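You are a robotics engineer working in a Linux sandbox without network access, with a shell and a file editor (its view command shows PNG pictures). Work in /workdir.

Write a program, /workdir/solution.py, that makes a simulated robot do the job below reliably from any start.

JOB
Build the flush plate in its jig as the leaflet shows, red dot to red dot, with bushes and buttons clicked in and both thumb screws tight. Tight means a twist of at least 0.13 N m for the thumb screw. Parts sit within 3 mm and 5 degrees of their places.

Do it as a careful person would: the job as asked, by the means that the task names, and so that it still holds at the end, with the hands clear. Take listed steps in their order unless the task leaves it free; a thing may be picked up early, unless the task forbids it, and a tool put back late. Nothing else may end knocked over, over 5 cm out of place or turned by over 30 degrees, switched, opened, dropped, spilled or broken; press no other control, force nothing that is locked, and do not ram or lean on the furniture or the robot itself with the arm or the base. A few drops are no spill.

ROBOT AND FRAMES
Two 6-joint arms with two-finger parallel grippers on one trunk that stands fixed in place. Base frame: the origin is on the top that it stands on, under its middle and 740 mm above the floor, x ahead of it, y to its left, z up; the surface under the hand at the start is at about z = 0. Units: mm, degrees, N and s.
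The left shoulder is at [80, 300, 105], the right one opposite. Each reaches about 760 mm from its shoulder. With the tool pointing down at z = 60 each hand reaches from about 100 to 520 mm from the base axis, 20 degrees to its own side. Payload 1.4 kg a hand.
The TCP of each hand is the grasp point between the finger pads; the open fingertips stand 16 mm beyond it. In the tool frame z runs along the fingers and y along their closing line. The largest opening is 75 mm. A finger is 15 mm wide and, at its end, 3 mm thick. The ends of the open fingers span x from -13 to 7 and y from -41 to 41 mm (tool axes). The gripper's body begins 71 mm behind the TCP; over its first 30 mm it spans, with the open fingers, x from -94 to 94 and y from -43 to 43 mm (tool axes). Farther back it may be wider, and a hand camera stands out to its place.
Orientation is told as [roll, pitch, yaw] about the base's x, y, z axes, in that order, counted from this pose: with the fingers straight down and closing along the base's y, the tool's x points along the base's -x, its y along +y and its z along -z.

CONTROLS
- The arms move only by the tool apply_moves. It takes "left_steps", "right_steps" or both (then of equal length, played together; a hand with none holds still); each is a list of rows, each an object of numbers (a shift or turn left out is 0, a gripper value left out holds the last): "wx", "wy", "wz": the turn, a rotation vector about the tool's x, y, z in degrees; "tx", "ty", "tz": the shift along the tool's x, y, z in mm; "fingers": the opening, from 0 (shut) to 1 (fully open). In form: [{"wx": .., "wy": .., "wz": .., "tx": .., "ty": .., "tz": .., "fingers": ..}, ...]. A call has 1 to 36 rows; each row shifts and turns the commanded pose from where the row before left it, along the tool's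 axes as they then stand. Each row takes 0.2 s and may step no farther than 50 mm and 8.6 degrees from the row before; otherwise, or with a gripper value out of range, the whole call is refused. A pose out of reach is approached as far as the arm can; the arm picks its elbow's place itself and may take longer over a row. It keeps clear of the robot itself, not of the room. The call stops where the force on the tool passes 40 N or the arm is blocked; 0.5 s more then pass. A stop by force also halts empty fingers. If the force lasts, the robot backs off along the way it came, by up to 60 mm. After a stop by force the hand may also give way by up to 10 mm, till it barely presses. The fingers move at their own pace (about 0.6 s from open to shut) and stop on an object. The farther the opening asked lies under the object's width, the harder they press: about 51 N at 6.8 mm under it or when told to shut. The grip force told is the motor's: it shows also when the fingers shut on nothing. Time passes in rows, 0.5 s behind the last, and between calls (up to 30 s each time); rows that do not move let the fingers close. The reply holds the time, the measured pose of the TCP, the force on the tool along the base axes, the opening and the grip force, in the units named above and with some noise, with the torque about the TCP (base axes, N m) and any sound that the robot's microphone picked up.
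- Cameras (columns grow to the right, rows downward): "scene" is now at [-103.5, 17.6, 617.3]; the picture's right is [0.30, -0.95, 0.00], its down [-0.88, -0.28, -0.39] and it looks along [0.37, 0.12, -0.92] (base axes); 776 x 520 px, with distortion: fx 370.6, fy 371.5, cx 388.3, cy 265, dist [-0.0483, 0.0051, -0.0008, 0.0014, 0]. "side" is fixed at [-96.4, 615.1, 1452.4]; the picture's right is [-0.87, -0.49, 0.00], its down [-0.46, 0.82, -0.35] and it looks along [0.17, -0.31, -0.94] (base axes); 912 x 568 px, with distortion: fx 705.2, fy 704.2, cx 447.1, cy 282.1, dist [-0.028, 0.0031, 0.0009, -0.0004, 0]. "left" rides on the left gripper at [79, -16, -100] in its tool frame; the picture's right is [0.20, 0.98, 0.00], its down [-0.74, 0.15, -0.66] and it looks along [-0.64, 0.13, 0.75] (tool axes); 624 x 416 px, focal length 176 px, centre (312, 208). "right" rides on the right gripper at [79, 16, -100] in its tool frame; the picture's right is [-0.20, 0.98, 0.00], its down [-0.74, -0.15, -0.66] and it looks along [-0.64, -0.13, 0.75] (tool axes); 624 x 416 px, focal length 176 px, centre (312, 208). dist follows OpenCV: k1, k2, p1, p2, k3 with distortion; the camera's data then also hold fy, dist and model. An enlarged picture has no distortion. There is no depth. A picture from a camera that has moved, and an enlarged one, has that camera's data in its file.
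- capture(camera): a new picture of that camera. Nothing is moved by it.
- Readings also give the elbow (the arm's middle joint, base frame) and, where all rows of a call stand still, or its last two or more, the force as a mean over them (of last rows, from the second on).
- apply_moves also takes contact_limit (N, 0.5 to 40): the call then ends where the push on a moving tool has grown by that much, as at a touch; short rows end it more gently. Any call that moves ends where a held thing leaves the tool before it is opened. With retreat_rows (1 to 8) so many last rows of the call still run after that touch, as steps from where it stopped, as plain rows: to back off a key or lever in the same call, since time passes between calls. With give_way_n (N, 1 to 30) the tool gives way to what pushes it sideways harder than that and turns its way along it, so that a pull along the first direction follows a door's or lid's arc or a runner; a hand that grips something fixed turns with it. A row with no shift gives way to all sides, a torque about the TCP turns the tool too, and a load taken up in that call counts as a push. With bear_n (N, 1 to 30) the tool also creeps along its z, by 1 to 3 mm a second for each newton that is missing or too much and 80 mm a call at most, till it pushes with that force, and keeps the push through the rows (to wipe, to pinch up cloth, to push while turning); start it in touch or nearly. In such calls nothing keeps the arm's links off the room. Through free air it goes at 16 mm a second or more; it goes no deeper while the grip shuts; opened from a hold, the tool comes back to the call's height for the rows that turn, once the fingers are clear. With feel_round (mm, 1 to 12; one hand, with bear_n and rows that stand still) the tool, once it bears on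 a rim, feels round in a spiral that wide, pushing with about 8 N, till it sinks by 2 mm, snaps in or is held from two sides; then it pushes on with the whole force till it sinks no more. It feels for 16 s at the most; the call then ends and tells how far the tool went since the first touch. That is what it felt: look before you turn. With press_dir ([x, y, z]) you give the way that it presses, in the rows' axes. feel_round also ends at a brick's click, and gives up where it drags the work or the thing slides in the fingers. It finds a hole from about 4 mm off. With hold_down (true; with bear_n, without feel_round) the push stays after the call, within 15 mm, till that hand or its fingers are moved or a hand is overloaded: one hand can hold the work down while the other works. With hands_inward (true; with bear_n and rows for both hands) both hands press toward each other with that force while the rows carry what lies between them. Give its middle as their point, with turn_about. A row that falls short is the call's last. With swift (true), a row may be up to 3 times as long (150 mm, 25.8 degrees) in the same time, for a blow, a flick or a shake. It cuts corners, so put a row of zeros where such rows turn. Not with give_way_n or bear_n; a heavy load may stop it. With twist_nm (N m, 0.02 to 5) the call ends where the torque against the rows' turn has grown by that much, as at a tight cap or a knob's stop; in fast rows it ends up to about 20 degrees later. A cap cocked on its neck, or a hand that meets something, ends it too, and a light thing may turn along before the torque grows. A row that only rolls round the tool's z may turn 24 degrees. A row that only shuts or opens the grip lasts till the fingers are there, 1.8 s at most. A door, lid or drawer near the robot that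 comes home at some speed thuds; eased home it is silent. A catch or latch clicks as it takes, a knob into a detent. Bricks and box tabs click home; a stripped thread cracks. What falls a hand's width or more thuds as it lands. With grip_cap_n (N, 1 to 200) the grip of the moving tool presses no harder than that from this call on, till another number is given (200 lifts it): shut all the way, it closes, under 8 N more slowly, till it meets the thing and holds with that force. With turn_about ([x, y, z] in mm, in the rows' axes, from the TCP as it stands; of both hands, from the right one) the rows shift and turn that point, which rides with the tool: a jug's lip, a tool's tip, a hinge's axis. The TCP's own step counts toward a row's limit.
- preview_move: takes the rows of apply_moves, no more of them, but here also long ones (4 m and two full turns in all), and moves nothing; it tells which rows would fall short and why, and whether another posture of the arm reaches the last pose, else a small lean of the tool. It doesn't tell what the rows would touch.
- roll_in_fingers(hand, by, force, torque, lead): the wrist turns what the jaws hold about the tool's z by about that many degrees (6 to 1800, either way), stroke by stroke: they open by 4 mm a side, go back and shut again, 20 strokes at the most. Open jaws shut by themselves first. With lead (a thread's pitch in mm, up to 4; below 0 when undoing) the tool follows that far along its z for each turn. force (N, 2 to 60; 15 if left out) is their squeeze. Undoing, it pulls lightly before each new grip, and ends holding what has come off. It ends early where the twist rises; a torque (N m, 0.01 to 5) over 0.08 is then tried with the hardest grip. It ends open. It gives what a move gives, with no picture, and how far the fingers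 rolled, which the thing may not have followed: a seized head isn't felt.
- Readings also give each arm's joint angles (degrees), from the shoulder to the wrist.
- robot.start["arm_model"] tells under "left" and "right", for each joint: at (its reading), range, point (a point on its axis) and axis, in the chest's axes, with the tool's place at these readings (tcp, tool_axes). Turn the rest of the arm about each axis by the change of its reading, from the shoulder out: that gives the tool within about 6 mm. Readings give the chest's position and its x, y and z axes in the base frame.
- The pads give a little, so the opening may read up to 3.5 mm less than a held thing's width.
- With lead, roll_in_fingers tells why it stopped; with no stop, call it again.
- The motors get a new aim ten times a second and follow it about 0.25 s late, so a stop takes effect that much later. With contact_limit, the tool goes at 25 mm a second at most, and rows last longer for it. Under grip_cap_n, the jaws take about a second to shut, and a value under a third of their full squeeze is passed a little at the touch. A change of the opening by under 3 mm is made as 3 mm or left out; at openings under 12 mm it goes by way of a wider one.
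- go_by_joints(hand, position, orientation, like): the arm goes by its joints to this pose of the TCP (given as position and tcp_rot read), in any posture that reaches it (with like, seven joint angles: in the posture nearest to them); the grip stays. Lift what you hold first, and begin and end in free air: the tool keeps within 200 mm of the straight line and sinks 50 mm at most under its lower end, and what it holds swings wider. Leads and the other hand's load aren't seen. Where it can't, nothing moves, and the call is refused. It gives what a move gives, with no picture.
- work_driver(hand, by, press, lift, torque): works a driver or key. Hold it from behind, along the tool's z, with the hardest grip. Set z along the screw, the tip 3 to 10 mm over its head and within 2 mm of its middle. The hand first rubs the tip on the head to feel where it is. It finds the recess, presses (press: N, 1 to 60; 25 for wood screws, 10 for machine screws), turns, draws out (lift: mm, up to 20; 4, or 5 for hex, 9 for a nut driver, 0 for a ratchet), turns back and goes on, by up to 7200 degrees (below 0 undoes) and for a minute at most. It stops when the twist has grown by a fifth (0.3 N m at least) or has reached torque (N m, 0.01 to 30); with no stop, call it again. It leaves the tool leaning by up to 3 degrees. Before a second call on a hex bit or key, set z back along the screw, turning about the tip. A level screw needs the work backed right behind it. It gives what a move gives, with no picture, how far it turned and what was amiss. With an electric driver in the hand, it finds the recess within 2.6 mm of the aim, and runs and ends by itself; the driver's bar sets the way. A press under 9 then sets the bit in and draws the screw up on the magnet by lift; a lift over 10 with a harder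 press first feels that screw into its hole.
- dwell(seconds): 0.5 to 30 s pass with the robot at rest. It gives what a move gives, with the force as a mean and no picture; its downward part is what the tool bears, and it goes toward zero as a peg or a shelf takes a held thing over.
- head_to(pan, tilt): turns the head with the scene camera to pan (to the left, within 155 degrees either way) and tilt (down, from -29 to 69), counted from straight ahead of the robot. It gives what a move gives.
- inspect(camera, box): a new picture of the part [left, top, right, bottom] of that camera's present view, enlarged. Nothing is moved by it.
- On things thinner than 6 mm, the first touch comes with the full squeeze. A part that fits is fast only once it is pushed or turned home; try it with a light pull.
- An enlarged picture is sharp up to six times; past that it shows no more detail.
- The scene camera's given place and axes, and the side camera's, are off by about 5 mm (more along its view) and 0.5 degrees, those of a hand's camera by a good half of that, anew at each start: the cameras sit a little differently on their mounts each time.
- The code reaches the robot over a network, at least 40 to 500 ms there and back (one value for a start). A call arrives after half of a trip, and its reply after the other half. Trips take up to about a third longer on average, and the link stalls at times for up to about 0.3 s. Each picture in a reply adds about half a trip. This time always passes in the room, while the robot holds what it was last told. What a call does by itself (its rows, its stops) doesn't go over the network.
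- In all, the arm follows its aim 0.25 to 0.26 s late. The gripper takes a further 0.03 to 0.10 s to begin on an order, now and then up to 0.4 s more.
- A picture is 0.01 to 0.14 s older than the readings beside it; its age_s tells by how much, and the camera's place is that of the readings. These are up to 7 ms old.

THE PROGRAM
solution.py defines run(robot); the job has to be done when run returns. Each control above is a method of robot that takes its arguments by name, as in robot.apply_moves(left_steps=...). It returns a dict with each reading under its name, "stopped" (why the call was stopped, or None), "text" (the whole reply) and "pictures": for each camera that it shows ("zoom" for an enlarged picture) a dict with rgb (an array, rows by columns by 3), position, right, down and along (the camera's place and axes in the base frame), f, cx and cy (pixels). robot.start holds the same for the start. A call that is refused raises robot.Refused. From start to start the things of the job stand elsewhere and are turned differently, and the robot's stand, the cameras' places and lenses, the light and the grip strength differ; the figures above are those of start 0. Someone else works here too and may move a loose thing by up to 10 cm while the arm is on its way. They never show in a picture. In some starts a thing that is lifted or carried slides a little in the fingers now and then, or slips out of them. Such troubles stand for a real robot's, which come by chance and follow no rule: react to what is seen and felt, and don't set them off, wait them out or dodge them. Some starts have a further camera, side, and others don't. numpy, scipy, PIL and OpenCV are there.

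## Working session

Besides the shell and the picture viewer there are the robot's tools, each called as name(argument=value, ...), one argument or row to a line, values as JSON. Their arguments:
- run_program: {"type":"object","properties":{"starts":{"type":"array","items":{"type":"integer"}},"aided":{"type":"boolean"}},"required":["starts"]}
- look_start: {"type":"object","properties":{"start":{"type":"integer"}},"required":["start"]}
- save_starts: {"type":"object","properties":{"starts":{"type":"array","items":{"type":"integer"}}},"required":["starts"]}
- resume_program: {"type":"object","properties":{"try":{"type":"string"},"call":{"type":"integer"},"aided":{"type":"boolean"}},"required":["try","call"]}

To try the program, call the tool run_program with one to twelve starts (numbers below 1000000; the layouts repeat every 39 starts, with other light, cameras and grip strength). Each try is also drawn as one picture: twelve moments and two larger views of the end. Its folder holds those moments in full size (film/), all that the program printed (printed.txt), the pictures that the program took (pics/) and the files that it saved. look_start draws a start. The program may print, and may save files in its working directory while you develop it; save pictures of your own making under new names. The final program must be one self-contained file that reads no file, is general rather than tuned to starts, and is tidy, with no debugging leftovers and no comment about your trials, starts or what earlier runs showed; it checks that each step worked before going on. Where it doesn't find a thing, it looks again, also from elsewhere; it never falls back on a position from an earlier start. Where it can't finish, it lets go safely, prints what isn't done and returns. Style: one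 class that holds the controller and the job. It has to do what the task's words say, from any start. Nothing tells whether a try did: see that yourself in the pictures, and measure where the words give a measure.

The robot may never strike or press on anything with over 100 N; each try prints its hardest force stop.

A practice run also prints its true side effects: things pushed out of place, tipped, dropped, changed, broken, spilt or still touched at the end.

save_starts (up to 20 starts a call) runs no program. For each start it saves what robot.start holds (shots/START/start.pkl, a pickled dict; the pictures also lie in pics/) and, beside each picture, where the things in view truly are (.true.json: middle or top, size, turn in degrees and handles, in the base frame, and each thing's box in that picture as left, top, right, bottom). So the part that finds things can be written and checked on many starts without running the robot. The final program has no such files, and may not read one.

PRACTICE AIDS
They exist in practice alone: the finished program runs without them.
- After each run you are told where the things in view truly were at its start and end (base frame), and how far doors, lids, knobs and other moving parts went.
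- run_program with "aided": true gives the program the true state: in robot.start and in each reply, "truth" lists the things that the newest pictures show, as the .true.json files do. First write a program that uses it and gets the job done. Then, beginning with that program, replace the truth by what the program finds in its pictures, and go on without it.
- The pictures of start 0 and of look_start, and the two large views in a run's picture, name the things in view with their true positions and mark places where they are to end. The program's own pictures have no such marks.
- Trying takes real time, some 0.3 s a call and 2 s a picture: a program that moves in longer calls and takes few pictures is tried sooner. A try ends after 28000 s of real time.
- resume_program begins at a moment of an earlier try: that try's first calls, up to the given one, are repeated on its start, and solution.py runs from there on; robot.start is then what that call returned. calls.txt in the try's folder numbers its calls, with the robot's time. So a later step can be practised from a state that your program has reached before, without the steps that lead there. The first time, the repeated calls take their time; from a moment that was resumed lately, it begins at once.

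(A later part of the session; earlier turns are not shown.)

```bash
cd /workdir && cat dev/build.py dev/head.txt; cat src/a_head.py src/b_robot.py
```

```text
import glob
def source(): return ''.join(open(f).read() for f in sorted(glob.glob('/workdir/src/[a-z]_*.py')))
if __name__=='__main__': open('/workdir/dev/main.py','w').write(source())
import os; os.environ['OPENBLAS_NUM_THREADS']='1'; os.environ['OMP_NUM_THREADS']='1'
import sys; sys.path.insert(0,'/workdir/dev')
from hooks import *
"""Builds the flush plate in its jig with a two-armed robot.

Every part has a solid model. The models are fitted to the edges in the
pictures, and one Kalman filter keeps the poses of the parts together with the
errors of the arms and the cameras. Grasps and paths are planned against a
height map of what has been found. Lengths are in mm, angles in degrees, and a
pose is a 4 x 4 matrix.
"""
from itertools import product
from types import SimpleNamespace

import cv2
import numpy as np
from numpy.linalg import cholesky, inv, norm
from scipy.ndimage import gaussian_filter1d
from scipy.spatial import ConvexHull
from scipy.spatial.transform import Rotation

X, Y, Z = 0, 1, 2


# Poses

def about(axis, degrees):
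    """The pose (or poses) turned about one axis."""
    angle = np.radians(np.asarray(degrees, float))
    i, j = (axis + 1) % 3, (axis + 2) % 3
    T = np.tile(np.eye(4), angle.shape + (1, 1))
    T[..., i, i] = T[..., j, j] = np.cos(angle)
    T[..., j, i], T[..., i, j] = np.sin(angle), -np.sin(angle)
    return T


def shift(x=0.0, y=0.0, z=0.0):
    """The pose (or poses) shifted without a turn."""
    offset = np.stack(np.broadcast_arrays(x, y, z), -1)
    T = np.tile(np.eye(4), offset.shape[:-1] + (1, 1))
    T[..., :3, 3] = offset
    return T


def pose(position, rotation):
    T = shift(*position)
    T[:3, :3] = rotation
    return T


def from_twist(twist):
    """The pose of a twist: a shift followed by a rotation vector."""
    return pose(twist[:3], Rotation.from_rotvec(twist[3:], degrees=True).as_matrix())


def to_twist(T):
    return np.r_[T[:3, 3], Rotation.from_matrix(T[:3, :3]).as_rotvec(degrees=True)]


def adjoint(T):
    """Carries a small twist from the frame T into the frame that T is given in."""
    R = T[:3, :3]
    return np.block([[R, np.radians(np.cross(T[:3, 3], R.T).T)], [np.zeros((3, 3)), R]])


def carry(T, points):
    """The points (n x 3) under the pose or poses T."""
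    return np.asarray(points, float) @ np.swapaxes(T[..., :3, :3], -1, -2) + T[..., None, :3, 3]


def from_segment(points, start, end):
    """Distances of points from the line segment between start and end."""
    line = end - start
    share = np.clip(((points - start) * line).sum(-1) / (line * line).sum(-1), 0, 1)
    return norm(points - start - share[..., None] * line, axis=-1)


# Solid models: unions of convex solids, each given by its corners

def box(x0, x1, y0, y1, z0, z1):
    return np.array(list(product((x0, x1), (y0, y1), (z0, z1))), float)


def lathe(profile, x=0.0, y=0.0, sides=24):
    """A round solid about a vertical axis, from (radius, height) pairs."""
    angle = np.arange(sides) * 2 * np.pi / sides
    ring = np.c_[np.cos(angle), np.sin(angle), 0 * angle] * 2 / (1 + np.cos(np.pi / sides))
    return np.vstack([radius * ring + (x, y, z) for radius, z in profile])


def capsule(start, end, radius):
    corners = np.array([c for c in product((-1, 0, 1), repeat=3) if any(c)])
    ball = radius * corners / norm(corners, axis=1)[:, None]
    return np.vstack([ball + start, ball + end])


def planes_of(solid):
    planes = ConvexHull(solid).equations
    return planes[np.unique(np.round(planes, 3) + 0.0, axis=0, return_index=True)[1]]


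def model_of(solids, rings=(), step=4.0):
    """Samples the edges of the solids and of level circles (x, y, z, radius).

    An edge sample holds its point, its direction, the normals of its two
    faces, whether it is sharp, and its weight.
    """
    rows = []
    for solid in solids:
        hull = ConvexHull(solid)
        for i, k in product(range(len(hull.neighbors)), range(3)):
            j = hull.neighbors[i, k]
            one, other = hull.equations[[i, j], :3]
            if j > i and one @ other < 0.9999:
                a, b = solid[np.delete(hull.simplices[i], k)]
                length = norm(b - a)
                count = max(1, round(length / step))
                tail = np.r_[(b - a) / length, one, other, one @ other < 0.85, min(1, length / step)]
                rows += [np.r_[a + (b - a) * (n + 0.5) / count, tail] for n in range(count)]
    edges = np.array(rows)
    hulls = [planes_of(solid) for solid in solids]
    for hull, (one, other) in product(hulls, ((6, 9), (9, 6))):
        probe = edges[:, :3] + 0.2 * edges[:, one:one + 3] - 0.1 * edges[:, other:other + 3]
        edges = edges[(probe @ hull[:, :3].T + hull[:, 3]).max(1) > 0]
    rows = list(edges)
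    for x, y, z, radius in rings:
        for a in np.linspace(0, 2 * np.pi, max(12, round(2 * np.pi * radius / step)), endpoint=False):
            c, s = np.cos(a), np.sin(a)
            rows.append(np.r_[x + radius * c, y + radius * s, z, -s, c, 0, 0, 0, 1, 0, 0, 1, 1, 1])
    corners = np.vstack(solids)
    middle = (corners.min(0) + corners.max(0)) / 2
    return SimpleNamespace(solids=solids, hulls=hulls, edges=np.array(rows), corners=corners,
                           middle=middle, radius=norm(corners - middle, axis=1).max())


def hidden(points, eye, hulls):
    """Which points lie behind one of the hulls, as seen from the eye."""
    result = np.zeros(len(points), bool)
    for hull in hulls:
        near = points @ hull[:, :3].T + hull[:, 3] + 0.15
        far = hull[:, :3] @ eye + hull[:, 3] + 0.15
        if (far < 0).all():
            continue
        with np.errstate(divide="ignore", invalid="ignore"):
            crossing = near / (near - far)
        enter = np.where((near > 0) & (far <= 0), crossing, 0).max(1)
        leave = np.where((near <= 0) & (far > 0), crossing, 1).min(1)
        result |= (enter < leave) & ~((near > 0) & (far > 0)).any(1)
    return result


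# The robot

HANDS = ("left", "right")
OTHER = {"left": "right", "right": "left"}
SIDE = {"left": 1, "right": -1}
BASE = {hand: np.array([60.0, 300.0 * side, 105.0]) for hand, side in SIDE.items()}
DOWN = about(Y, 180)
TOOL = DOWN @ shift(44, 0, 166.2)
# Each joint: its place in the link before it, its axis, and its angle at zero.
JOINTS = (((0, 0, 0), Z, 0), ((20, 0, 0), Y, 0), ((0, 0, 264), Y, -90),
          ((245, 0, 60), Y, -90), ((0, 0, -74), X, 0), ((0, 0, 0), Z, 0))
LIMITS = np.array([(-146, 146), (-88, 118), (28, 175), (-84, 84), (-86, 86), (-118, 118)], float)
# How far each joint trails its command through friction, and its stiffness in N mm a degree.
DRAG = np.array([0.13, 0.3, 0.25, 0.27, 0.32, 0.3])
STIFFNESS = np.repeat([1400.0, 175.0], 3)
MAST = np.array([(0, 0, 0), (-155, 0, 600)], float)
FULL_OPENING = 75.0
FINGER_TIP = 14.3
# A finger's sections: z, the x of its slanted back, and the y of its two faces.
FINGER = ((FINGER_TIP, -5.1, 0.1, 2.9), (-2.1, -19, 0.1, 5.45), (-13.8, -29.7, 0.9, 7.6),
          (-36.1, -49.5, 2.2, 16.7), (-68, -82, 3.5, 26))
PALM = box(-94, 12, -48, 48, -130, -68)
# Balls (x, y, z, radius) that enclose the open hand, its camera and the wrist.
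HAND_BALLS = np.array([(5, 44, -5, 15), (5, -44, -5, 15), (-9, 46, -57, 29), (-9, -46, -57, 29),
                       (-66, 29, -76, 42), (-66, -29, -76, 42), (-10, 0, -95, 46),
                       (82, -17, -116, 26), (-48, 0, -168, 50)], float)


def nearer_hand(point):
    return "left" if point[Y] > 0 else "right"


def reach_to(points):
    """How far the points lie from the nearer arm's axis."""
    return np.min([norm(points[..., :2] - BASE[hand][:2], axis=-1) for hand in HANDS], 0)


def frames_of(hand, joints):
    """The poses of the six links and of the tool, for one posture or many."""
    T, frames = shift(*BASE[hand]), []
    for n, (place, axis, zero) in enumerate(JOINTS):
        T = T @ shift(*place) @ about(axis, joints[..., n] + zero)
        frames.append(T)
    return frames + [T @ TOOL]


def joints_for(hand, tool):
    """The elbow-up posture for a tool pose (or poses); NaN where it is too far."""
    wrist = tool @ inv(TOOL)
    x, y, z = np.moveaxis(wrist[..., :3, 3] - BASE[hand], -1, 0)
    swing = np.degrees(np.arctan2(y, x))
    R = about(Z, -swing) @ wrist
    pitch = np.arctan2(R[..., 0, 2], R[..., 2, 2])
    out, up = np.hypot(x, y) - 20 + 74 * np.sin(pitch), z + 74 * np.cos(pitch)
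    span = np.hypot(out, up)
    cosine = (264 ** 2 + span ** 2 - 245 ** 2 - 60 ** 2) / (2 * 264 * span)
    lean = np.arctan2(out, up) - np.arccos(np.where(np.abs(cosine) < 1, cosine, np.nan))
    forearm = np.arctan2(264 * np.cos(lean) - up, out - 264 * np.sin(lean)) + np.arctan2(60, 245)
    rest = (lean, forearm - lean + np.pi / 2, pitch - forearm + np.pi / 2,
            -np.arcsin(np.clip(R[..., 1, 2], -1, 1)), np.arctan2(R[..., 1, 0], R[..., 1, 1]))
    return np.stack([swing, *np.degrees(rest)], -1)


def swings_of(frames, T):
    """The twist in the frame T for one degree of each joint, by columns."""
    return np.array([adjoint(inv(T) @ frame)[:, 3 + axis] for frame, (_, axis, _) in zip(frames, JOINTS)]).T


def finger_lines(side, opening):
    """A finger's corners, by section from the tip back, by back or front edge, by face."""
    return np.array([[[(x, side * (opening / 2 + y), z) for y in (inner, outer)] for x in (back, 6.3)]
                     for z, back, inner, outer in FINGER])


def fingers_of(opening):
    """The solids of both fingers, those at the tips first."""
    return [finger_lines(side, opening)[n:n + 2].reshape(-1, 3) for n in range(4) for side in (1, -1)]


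def camera_housing(hand):
    return box(50, 108, -16 * SIDE[hand] - 22, -16 * SIDE[hand] + 22, -135, -85)


def finger_points(opening):
    """Points that cover the outlines of both fingers, closest together at the tips."""
    points = []
    for side, face in product((1, -1), (0, 0.5, 1)):
        lines = finger_lines(side, opening)
        outline = lines[:, :, 0] * (1 - face) + lines[:, :, 1] * face
        points.append(np.linspace(*outline[0], 5))
        for n in range(2 if face == 0.5 else 0, 4):
            points += list(np.linspace(outline[n], outline[n + 1], (7, 5, 7, 8)[n])[1:])
    return np.vstack(points)


def body_points(hand):
    """Points that cover the edges of the palm and of the camera's housing."""
    return model_of([PALM, camera_housing(hand)], step=14).edges[:, :3]


def balls_of(hand, frames):
    """The centres and radii of balls that enclose the hand, the forearm and the upper arm."""
    shoulder, elbow, wrist = (frame[..., None, :3, 3] for frame in frames[1:4])
    share = np.linspace(0, 1, 5)[:, None]
    centres = (carry(frames[6], HAND_BALLS[:, :3] * (1, SIDE[hand], 1)),
               wrist + share * (elbow - wrist), elbow + share[1:4] * (shoulder - elbow))
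    return np.concatenate(centres, -2), np.r_[HAND_BALLS[:, 3], 45, 42, 42, 50, 55, 45, 40, 40]


def arm_solids(hand, joints):
    """Solids that generously cover an arm without its fingers."""
    frames = frames_of(hand, joints)
    shoulder, elbow, wrist, hub = (frame[:3, 3] for frame in frames[1:5])
    foot = BASE[hand] * (1, 1, 0)
    return [box(-38, 38, -103, 103, 0, 4) + foot, lathe([(46, 0), (50, 125)], *foot[:2], 12),
            capsule(shoulder, elbow, 48), capsule(elbow, elbow + 0.25 * (wrist - elbow), 66),
            capsule(elbow, wrist, 52), capsule(wrist, hub, 50),
            carry(frames[6], box(-100, 15, -60, 60, -170, -64)), carry(frames[6], camera_housing(hand))]


def own_clearance(frames, centres, radii):
    """How far the hand keeps from its own upper arm and both arms' bases, and the whole arm from the mast."""
    n = len(HAND_BALLS)
    beyond = np.array([np.abs(centres[..., :n, :] - (46.5, y, 0)) - (19, 65, 55) for y in (-300, 300)])
    base = norm(np.maximum(beyond, 0), axis=-1).min(0) - 29.5
    upper_arm = from_segment(centres[..., :n, :], *(f[..., None, :3, 3] for f in frames[1:3])) - 36
    foot = from_segment(centres, np.array([0, 0, -20.0]), np.array([0, 0, 41.0])) - 51
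    mast = np.minimum(from_segment(centres, *MAST) - 30, foot)
    return np.minimum((np.minimum(base, upper_arm) - radii[:n]).min(-1), (mast - radii).min(-1))
```

```bash
cd /workdir && cat src/c_parts.py src/d_vision.py
```

```text
# The parts. In the frame's axes x runs from the large compartment, by the red dot, to the small one.

JIG_TOP, RACK_TOP, FLOOR, PLATE_TOP = 18.0, 30.0, 4.0, 14.0
PEGS = list(product((-14, 40), (-18, 18)))
RACK_PEGS = [(x, 24) for x in (-100, -60, -20, 20)]


def jig_model():
    solids = [box(-160, 160, -80, 80, 0, JIG_TOP)]
    stop = [(out, JIG_TOP + up) for out, up in ((0, 0), (0, 7), (4, 11), (12, 11), (12, 0))]
    for a, b in product((-1, 1), repeat=2):
        solids.append(np.array([(100 * a + d, b * (50.6 + out), z) for d in (-12, 12) for out, z in stop]))
        solids.append(np.array([(a * (130.6 + out), 30 * b + d, z) for d in (-9, 9) for out, z in stop]))
    return model_of(solids, [(62, 0, JIG_TOP, 9), (-62, 0, JIG_TOP, 9), (-60, -66, JIG_TOP, 5.4)])


def rack_model():
    holes = [(-100 + 40 * n, -24, RACK_TOP, 6.6 if n < 2 else 3.7) for n in range(6)]
    pegs = [lathe([(4.3, RACK_TOP), (4.3, RACK_TOP + 11), (2.2, RACK_TOP + 15)], x, y, 12) for x, y in RACK_PEGS]
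    model = model_of([box(-125, 125, -48, 48, 0, RACK_TOP)] + pegs, holes, 3)
    model.edges = model.edges[model.edges[:, Z] <= RACK_TOP]
    return model


def frame_model():
    solids = [box(-130, 130, -50, 50, 0, FLOOR), box(13.5, 20.5, -46, 46, 0, 22)]
    solids += [lathe([(4.3, 0), (4.3, 15), (2.2, 19)], x, y, 16) for x, y in PEGS]
    rings = [(-60, -34, FLOOR, 5)]
    for a in (-1, 1):
        solids += [box(-130, 130, 46 * a, 50 * a, 0, 22), box(126 * a, 130 * a, -46, 46, 0, 22),
                   box(94.6 * a, 98.6 * a, -26, 26, 0, 22), lathe([(8, 0), (8, 22)], 114 * a)]
        rings += [(62 * a, 0, FLOOR, 6.5), (114 * a, 0, 22, 3.2)]
        for b in (-1, 1):
            solids.append(box(78 * a, 92 * a, 7 * b, 12 * b, 0, 25))
            prong = ((3, 25), (3, 30), (5.7, 33), (7, 33), (7, 25))
            solids += [np.array([(85 * a + c * out, b * y, z) for y in (7, 12) for out, z in prong]) for c in (-1, 1)]
    return model_of(solids, rings, 3)


def plate_model():
    solids = [box(-135, -98, -30, 30, 6, 14), box(12, 22, -30, 30, 6, 14), box(98, 135, -30, 30, 6, 14)]
    for a in (-1, 1):
        solids += [box(-135, 135, 30 * a, 51 * a, 6, 14), box(-135, 135, 51 * a, 55 * a, 0, 14),
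                   box(131 * a, 135 * a, -51, 51, 0, 14)]
    return model_of(solids, [(114, 0, 14, 3.7), (-114, 0, 14, 3.7)])


def grasps_of(points, headings, width, tilts, depths, cost=0.0):
    """Tool poses in a part's frame that pinch it at a point, so far above the finger tips.

    The tool closes level, across the heading, and tilts about its closing line.
    """
    grasps = []
    for point, heading, tilt, depth, side in product(points, headings, tilts, depths, (0.5, 3.0)):
        T = shift(*point) @ about(Z, heading) @ DOWN @ about(Y, tilt) @ shift(-side, 0, depth - FINGER_TIP)
        grasps.append(SimpleNamespace(T=T, width=width, cost=cost + 0.2 * (max(depths) - depth) + 0.1 * side))
    return grasps


def pierces(points, model):
    return any(((points @ hull[:, :3].T + hull[:, 3]).max(1) < 0).any() for hull in model.hulls)


def set_down(model, T):
    """The pose T, shifted so that the model stands on the origin."""
    return shift(*-carry(T, [model.middle])[0, :2], -carry(T, model.corners)[:, Z].min()) @ T


def kind_of(model, colour, rests, grasps=(), spins=1, entry=0, early=0, squeeze=30, support=0.45, merit=0.66,
            hangs=False, dot=None, mirror=None):
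    """A kind of part.

    rests: the ways it can lie on a level surface; spins: its symmetry about z;
    entry: how far it goes straight down into its place; early: how far above
    its place it may be let go; squeeze: the grip in N; support: the share of
    its edges that a picture of it shows at least; hangs: whether it can stand
    with its shank in a hole; dot: where its red dot is; mirror: its top face,
    if that mirrors the table when the part lies on its side.
    """
    grasps = [grasp for grasp in grasps if not pierces(carry(grasp.T, finger_points(grasp.width + 1.5)), model)]
    rests = [set_down(model, T) for T in rests]
    return SimpleNamespace(model=model, colour=colour, rests=rests, spins=about(Z, np.arange(0, 360, 360 / spins)),
                           grasps=np.array([g.T for g in grasps]), widths=np.array([g.width for g in grasps]),
                           costs=np.array([g.cost for g in grasps]), entry=entry, early=early, squeeze=squeeze,
                           support=support, merit=merit, hangs=hangs, dot=dot, mirror=mirror)


def all_kinds():
    up, over, lying = np.eye(4), about(Y, 180), about(Y, 90)
    some, any_tilt = np.arange(-45, 46, 7.5), np.arange(-180, 180, 7.5)
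    across, along = (0, 180), (90, 270)
    bush = model_of([lathe([(8.92, 0.1), (8.92, 9.85)]), lathe([(4.6, -8), (6, -5), (6, 0)])], [(0, 0, 8.5, 3.5)], 1.5)
    bush.hulls[0] = planes_of(lathe([(9, 0), (9, 8.5)]))
    rod = model_of([lathe([(6.92, 0.1), (6.92, 8.85)]), lathe([(1.4, -26), (3, -23), (3, 0)], sides=16)], step=1.5)
    screw = model_of([lathe([(11.1, 0), (11.1, 10.4), (10.7, 11.3), (9.9, 12)]),
                      lathe([(1.4, -18), (3, -16), (3, 0)], sides=16)], step=1.5)
    spring = model_of([lathe([(5.8, 0), (6.3, 1.2), (6.3, 29.4)])], [(0, 0, 29.6, 5)], 1.5)
    pins = carry(about(X, 90), lathe([(2.3, -12), (2.3, 12)], sides=16))
    rocker = model_of([box(-33, 4.6, -5.8, 5.8, -4.35, 4.3), pins], step=1.5)
    kinds = {
        "jig": kind_of(jig_model(), "wood", [up], dot=(-60, -66, JIG_TOP)),
        "rack": kind_of(rack_model(), "wood", [up]),
        "frame": kind_of(frame_model(), "grey", [up],
                         grasps_of([(17, 0, 16)], along, 7, some, (7,))
                         + grasps_of([(-3, -48, 16), (-3, 48, 16)], across, 4, some, (6,), 3),
                         entry=12, squeeze=60, dot=(-60, -34, FLOOR)),
        "plate": kind_of(plate_model(), "grey", [up],
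                         grasps_of([(17, 0, 10)], along, 10, some, (5,))
                         + grasps_of(product((-35, 0, 17), (-42.5, 42.5), (9,)), across, 25, some, (5,), 3),
                         entry=14, squeeze=60),
        "bush": kind_of(bush, "grey", [up, over, lying], grasps_of([(0, 0, 7.5)], (0,), 18, any_tilt, (3, 4)),
                        spins=24, entry=8, squeeze=60, hangs=True),
        "rocker": kind_of(rocker, "orange", [up],
                          grasps_of([(-21, 0, 2.5), (-26, 0, 2.5)], across, 12, some, (2, 3.5, 5))
                          + grasps_of([(-14.2, 0, 2.5)], along, 38, some, (2, 3.5, 5), 2), entry=8, merit=0.55),
        "spring": kind_of(spring, "grey", [up, lying], grasps_of([(0, 0, 26)], (0,), 14, any_tilt, (3.5, 5)),
                          spins=24, entry=15, early=5, squeeze=20, support=0.35),
        "screw": kind_of(screw, "grey", [lying, over],
                         grasps_of([(0, 0, 6)], (0,), 22, any_tilt, (3.5, 5.5))
                         + grasps_of([(0, 0, -9)], (0,), 6, any_tilt, (3.5, 5), 1.5),
                         spins=24, entry=12, early=4, support=0.35, merit=0.47, hangs=True, mirror=lathe([(10, 12)])),
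    }
    for colour in ("blue", "green"):
        kinds[colour + " rod"] = kind_of(
            rod, colour, [about(Y, 80), over],
            grasps_of([(0, 0, 4.5)], (0,), 14, any_tilt, (2.5, 3.5, 5))
            + grasps_of([(0, 0, -9)], (0,), 6, any_tilt, (2, 3.5), 1.5),
            spins=24, entry=26, early=12, merit=0.55, hangs=True)
    for size, half in (("large", 54.1), ("small", 37.1)):
        kinds[size + " button"] = kind_of(
            model_of([box(-half, half, -29.1, 29.1, 0.2, 15.7)], step=3), "grey", [up],
            grasps_of([(0, 0, 13)], (0,), 59, some, (3, 4.5)), spins=2, entry=7, early=2, squeeze=40)
    return kinds


def rests_of(kind, step, hanging=False):
    """The poses in which a part can stand at the origin, turned in steps of so many degrees."""
    poses = []
    for rest in kind.rests + ([np.eye(4)] if hanging else []):
        period = 360 / len(kind.spins) if abs(rest[Z, Z]) > 0.9 else 360
        poses += list(about(Z, np.arange(0, period if period > 90 else 1, step)) @ rest)
    return poses


def resting(kind, sideways=50.0, turn=30.0):
    """The doubt of a part's pose on a level surface."""
    tilt = np.degrees(0.4 / kind.model.radius)
    return sideways, sideways, 0.3, tilt, tilt, turn


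KINDS = all_kinds()
# Kinds that look alike from afar are told apart together, the big ones first.
LOOKALIKES = (("jig", "rack"), ("frame", "plate", "large button", "small button"), ("bush", "screw", "spring"),
              ("rocker",), ("blue rod",), ("green rod",))
# The leaflet's stages: in each, the parts, what they go into, and their places there.
LEAFLET = ([("frame", "jig", shift(z=JIG_TOP))],
           [("bush", "frame", shift(x, 0, FLOOR)) for x in (-62, 62)],
           [("blue rod", "frame", shift(-62, 0, FLOOR + 10)), ("green rod", "frame", shift(62, 0, FLOOR + 10))],
           [("rocker", "frame", about(Z, turn) @ shift(85, 0, 27.5)) for turn in (180, 0)],
           [("spring", "frame", shift(x, y, FLOOR)) for x, y in PEGS],
           [("plate", "frame", shift(z=16))],
           [("screw", "plate", shift(x, 0, PLATE_TOP + 6)) for x in (-114, 114)],
           [("large button", "plate", shift(-43, 0, 7)), ("small button", "plate", shift(60, 0, 7))])
# The parts that click home: the height of their top, and how far apart the fingers press on it.
CLICKS = {"bush": (10, 8), "large button": (16, 30), "small button": (16, 30)}

# The maps of the room, seen from above.
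CELL = 5
ROOM_X, ROOM_Y = np.arange(-500, 1100, CELL), np.arange(-1300, 1300, CELL)
CORNER = np.array([ROOM_X[0], ROOM_Y[0]])


def read_map(grid, points, cell=1):
    """The values of a map of the room under the points."""
    at = np.rint(np.nan_to_num(points[..., :2] - CORNER) / cell).astype(int)
    return grid[np.clip(at[..., Y], 0, grid.shape[0] - 1), np.clip(at[..., X], 0, grid.shape[1] - 1)]


def disc(diameter):
    return cv2.getStructuringElement(cv2.MORPH_ELLIPSE, (diameter // CELL | 1,) * 2)


SLACK = (0.3, 0.3, 0.35, 0.5, 0.5, 0.5)
PICTURE_NOISE = (0.12, 0.12, 0.12, 0.05, 0.05, 0.05)
IN_HAND = (0.7, 0.3, 0.7, 1.2, 1.5, 1.2)
SLIDE = (0.3, 0.3, 0.3, 0.5, 0.5, 0.5)
SLIP = (3, 0.3, 3, 1, 8, 1)
NUDGE = (2, 2, 0, 0, 0, 0.7)
PLAY = (0.4, 0.4, 0, 0, 0, 0.15)
DEPTH_DOUBT = 0.015
DETOUR = 2.5
LEAFLET_LEAN = 0.42
TWIST = 0.16
HOVER = 55
PECKS = ((0, 0), (2, 0), (-2, 0), (0, 1.5), (0, -1.5), (4, 0), (-4, 0), (2.5, 2), (-2.5, -2), (2.5, -2), (-2.5, 2))
PARKING = (62, 5)
FOLDED = np.array([0, -35, 120, 70, 0, 0], float)


# Pictures

# Typical logarithms of red over green and of blue over green.
COLOURS = dict(table=(-0.3, -0.13), grey=(-0.01, -0.03), wood=(0.17, -0.38), orange=(0.68, -0.78),
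               red=(1.1, 0.0), blue=(-0.55, 0.45), green=(-0.72, -0.52))


def chroma_of(rgb):
    level = np.log(cv2.GaussianBlur(rgb.astype(np.float32), (0, 0), 0.8) + 8)
    return level[..., ::2] - level[..., 1:2]


def colour_cast(rgb):
    """How a camera tints its pictures, judged by the table."""
    off = (chroma_of(rgb) - COLOURS["table"]).reshape(-1, 2)
    cast = np.zeros(2)
    for _ in range(3):
        near = off[norm(off - cast, axis=1) < 0.13]
        cast = np.median(near, axis=0) if len(near) > 2000 else cast
    return cast


def view_of(picture, camera, cast):
    """A picture with its lens, its given pose, its tones for edges and its colour classes."""
    u, _, vt = np.linalg.svd(np.c_[picture["right"], picture["down"], picture["along"]])
    rgb = picture["rgb"]
    mix = np.array([(0.3, 0.45, 0.25), (1.2, -1.2, 0), (0.5, 0.5, -1)], np.float32)
    hues = (np.array(list(COLOURS.values())) + cast).astype(np.float32)
    return SimpleNamespace(
        camera=camera, given=pose(picture["position"], u @ vt), size=np.array(rgb.shape[1::-1]),
        focus=np.array([picture["f"], picture.get("fy", picture["f"])]),
        centre=np.array([picture["cx"], picture["cy"]]) - 0.5, radial=picture.get("dist", (0, 0))[:2],
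        tone=cv2.GaussianBlur(rgb.astype(np.float32), (0, 0), 0.6) @ mix.T,
        classes=(chroma_of(rgb) @ hues.T - (hues * hues).sum(1) / 2).argmax(2))


def coloured(view, colour):
    return view.classes == list(COLOURS).index(colour)


def project(view, points):
    """Pixel coordinates of points in the base frame."""
    local = (points - view.eye[:3, 3]) @ view.eye[:3, :3]
    ray = np.clip(local[..., :2] / np.maximum(local[..., 2:], 1e-3), -20, 20)
    square = np.minimum((ray * ray).sum(-1, keepdims=True), 4)
    return view.centre + view.focus * ray * (1 + view.radial[0] * square + view.radial[1] * square ** 2)


def sample(image, pixels):
    pixels = pixels.astype(np.float32)
    return cv2.remap(np.asarray(image, np.float32), pixels[..., 0], pixels[..., 1], cv2.INTER_LINEAR)


def fill(image, points, value, margin=0):
    """Paints the convex hull of points (in pixels), widened by the margin."""
    outline = cv2.convexHull(np.round(points * 16).astype(np.int32))
    cv2.fillConvexPoly(image, outline, value, cv2.LINE_8, 4)
    if margin:
        cv2.polylines(image, [outline], True, value, round(2 * margin), cv2.LINE_8, 4)


def paint(mask, view, solid, margin):
    """Marks the pixels that show a solid, of which a part may lie behind the camera."""
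    depth = (solid - view.eye[:3, 3]) @ view.eye[:3, Z] - 15
    front, behind = solid[depth > 0], solid[depth <= 0]
    share = depth[depth > 0, None] / (depth[depth > 0, None] - depth[depth <= 0])
    cut = front[:, None] + share[..., None] * (behind - front[:, None])
    if len(front):
        fill(mask, project(view, np.vstack([front, *cut])), 1, margin)


def level_grid(xs, ys, z):
    return np.stack(np.broadcast_arrays(xs[None], ys[:, None], z), -1).astype(float)


def visible_edges(view, model, T, blockers):
    edges = model.edges
    eye = (inv(T) @ view.eye)[:3, 3]
    one, other = (((eye - edges[:, :3]) * edges[:, n:n + 3]).sum(1) > 0 for n in (6, 9))
    pixels = project(view, carry(T, edges[:, :3]))
    inside = ((pixels > 5) & (pixels < view.size - 6)).all(1)
    edges = edges[((one != other) | (one & (edges[:, 12] > 0))) & inside]
    edges = edges[~hidden(edges[:, :3], eye, model.hulls)]
    return edges[~hidden(carry(T, edges[:, :3]), view.eye[:3, 3], blockers)]


def edge_slopes(view, edges, T):
    """Each edge's pixel, its normal there, and how far a twist of the model moves it."""
    points = carry(T, edges[:, :3])
    pixels = project(view, points)
    along = project(view, points + 0.1 * edges[:, 3:6] @ T[:3, :3].T) - pixels
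    across = along[:, ::-1] * (1, -1) / (norm(along, axis=1)[:, None] + 1e-9)
    slope = 100 * ((project(view, points + 0.01 * T[:3, :3].T[:, None]) - pixels) * across).sum(2).T
    return pixels, across, np.c_[slope, np.radians(np.cross(edges[:, :3], slope))]


def edge_peaks(view, pixels, across, span):
    """The strength (0 to 1) and exact offset of the picture's edges along each normal."""
    line = pixels[:, None] + np.arange(-span - 2, span + 3)[:, None] * across[:, None]
    line = np.clip(line, 1.5, view.size - 2.5)
    strips = [sample(view.tone, line + n * across[:, None, ::-1] * (1, -1)) for n in (-1.5, 0, 1.5)]
    tone = sum(strips) / 3
    aslant = norm(strips[2] - strips[0], axis=2)[:, 1:-1] / 3
    step = np.maximum(norm(tone[:, 2:] - tone[:, :-2], axis=2) / 2 - 0.7 * aslant, 0)
    before, here, after = step[:, :-2], step[:, 1:-1], step[:, 2:]
    peak = (here > before) & (here >= after)
    offset = np.where(peak, (before - after) / np.minimum(2 * (before + after) - 4 * here, -1e-9), 0)
    contrast = (here / (tone[:, 2:-2, 0] + 12)) ** 2
    return peak * contrast / (contrast + 0.025 ** 2), np.arange(-span, span + 1) + offset


def search_edges(view, edges, T, basis, reach):
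    """Tries random twists, ever finer, for the one that puts most edges on the picture's."""
    random = np.random.default_rng(0)
    edges = edges[random.permutation(len(edges))[:400]]
    pixels, across, slopes = edge_slopes(view, edges, T)
    slopes = slopes @ basis.T
    bounds = np.eye(6) + (basis / reach) @ (basis / reach).T
    scatter = cholesky(inv(bounds))
    spread = np.sqrt(((slopes @ scatter) ** 2).sum(1).mean())
    span, blur = int(np.clip(3.5 * spread, 6, 110)), max(1.0, spread / 4)
    strength = edge_peaks(view, pixels, across, span)[0]
    weight = edges[:, 13] / edges[:, 13].sum()
    tries = np.vstack([np.zeros(6), random.normal(size=(1500, 6)) @ scatter.T])
    while True:
        soft = np.minimum(gaussian_filter1d(strength, blur, mode="constant") * blur * 2.5, 1)
        at = np.clip(np.rint(tries @ slopes.T).astype(int) + span, 0, 2 * span)
        score = soft[np.arange(len(edges)), at] @ weight - 0.004 * (tries @ bounds * tries).sum(1)
        best = tries[np.argsort(-score)[:12]]
        if blur <= 1:
            return best[0]
        scatter = cholesky(inv(slopes.T @ slopes * 6 / len(slopes) / blur ** 2 + 4 * bounds))
        tries = np.vstack([best, np.repeat(best, 50, 0) + random.normal(size=(600, 6)) @ scatter.T])
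        blur = max(1.0, blur * 0.75)


def fit_edges(view, model, start, doubt, blockers, reach):
    """Fits a model to a picture, from a pose whose twist has the covariance doubt.

    The twist found (x) and its covariance are in units of the rows of basis;
    support is the share of the visible edges that the picture bears out.
    """
    basis = cholesky(doubt).T
    fit = SimpleNamespace(T=start, basis=basis, x=np.zeros(6), covariance=np.eye(6), support=0.0, seen=0.0)
    edges = visible_edges(view, model, start, blockers)
    if len(edges) < 12:
        return fit
    swivel = min(np.degrees(reach / model.radius), 12)
    x = search_edges(view, edges, start, basis, np.repeat([reach, swivel], 3))
    edges = visible_edges(view, model, start @ from_twist(x @ basis), blockers)
    if len(edges) < 12:
        return fit
    for width in (3.0, 2.0, 1.4, 1.0):
        pixels, across, slopes = edge_slopes(view, edges, start @ from_twist(x @ basis))
        slopes = slopes @ basis.T
        strength, offsets = edge_peaks(view, pixels, across, 7)
        change = np.zeros(6)
        for _ in range(4):
            likely = strength * np.exp(-0.5 * ((offsets - (slopes @ change)[:, None]) / width) ** 2)
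            miss = offsets[np.arange(len(edges)), likely.argmax(1)]
            weight = likely.max(1) * edges[:, 13]
            gain = slopes.T * weight * min(1, 60 / len(edges)) / (0.6 * width) ** 2
            information = gain @ slopes + np.eye(6)
            change = np.linalg.solve(information, gain @ miss - x)
        x = x + change
    fit.T, fit.x, fit.covariance = start @ from_twist(x @ basis), x, inv(information)
    fit.support = weight.sum() / edges[:, 13].sum()
    fit.seen = edges[:, 13].sum() / visible_edges(view, model, fit.T, ())[:, 13].sum()
    return fit


def match_outline(view, evidence, kind, rests, around):
    """Slides the model's outline over the evidence (+1 for, -1 against), seen from above.

    Each rest is a pose at the origin; the best few are given, shifted to where
    they fit, with their scores (1 at most).
    """
    model = kind.model
    cell = max(0.7, model.radius / 36)
    half, slide = int(1.7 * model.radius / cell) + 6, int((0.8 * model.radius + 8) / cell) + 1
    steps = np.arange(-half - slide, half + slide + 1) * cell
    patch = sample(evidence, project(view, level_grid(around[0] + steps, around[1] + steps, around[2])))
    ray = view.eye[:3, 3] - around
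    rim = cv2.getStructuringElement(cv2.MORPH_ELLIPSE, (9, 9))
    found = []

    def shadow(corners):
        return (corners[:, :2] - np.outer(corners[:, Z] - around[Z], ray[:2] / ray[Z])) / cell + half

    for rest in rests:
        inside = np.zeros((2 * half + 1,) * 2, np.uint8)
        for solid in model.solids:
            fill(inside, shadow(carry(rest, solid)), 1)
        outside = cv2.dilate(inside, rim) - inside
        if kind.mirror is not None and rest[Z, Z] < 0.5 and rest[:3, Z] @ ray > 0:
            fill(inside, shadow(carry(rest, kind.mirror)), 0)
        template = (inside / inside.sum() - outside / outside.sum()) / 2
        _, score, _, at = cv2.minMaxLoc(cv2.matchTemplate(patch, template.astype(np.float32), cv2.TM_CCORR))
        found.append((score, shift(*(around[:2] + (np.array(at) - slide) * cell)) @ rest))
    found.sort(key=lambda entry: -entry[0])
    attitudes = {round(T[Z, Z]): (score, T) for score, T in found[:2:-1]}
    return [(score, T) for score, T in found[:3] + list(attitudes.values()) if score > max(0.2, found[0][0] - 0.15)]
```

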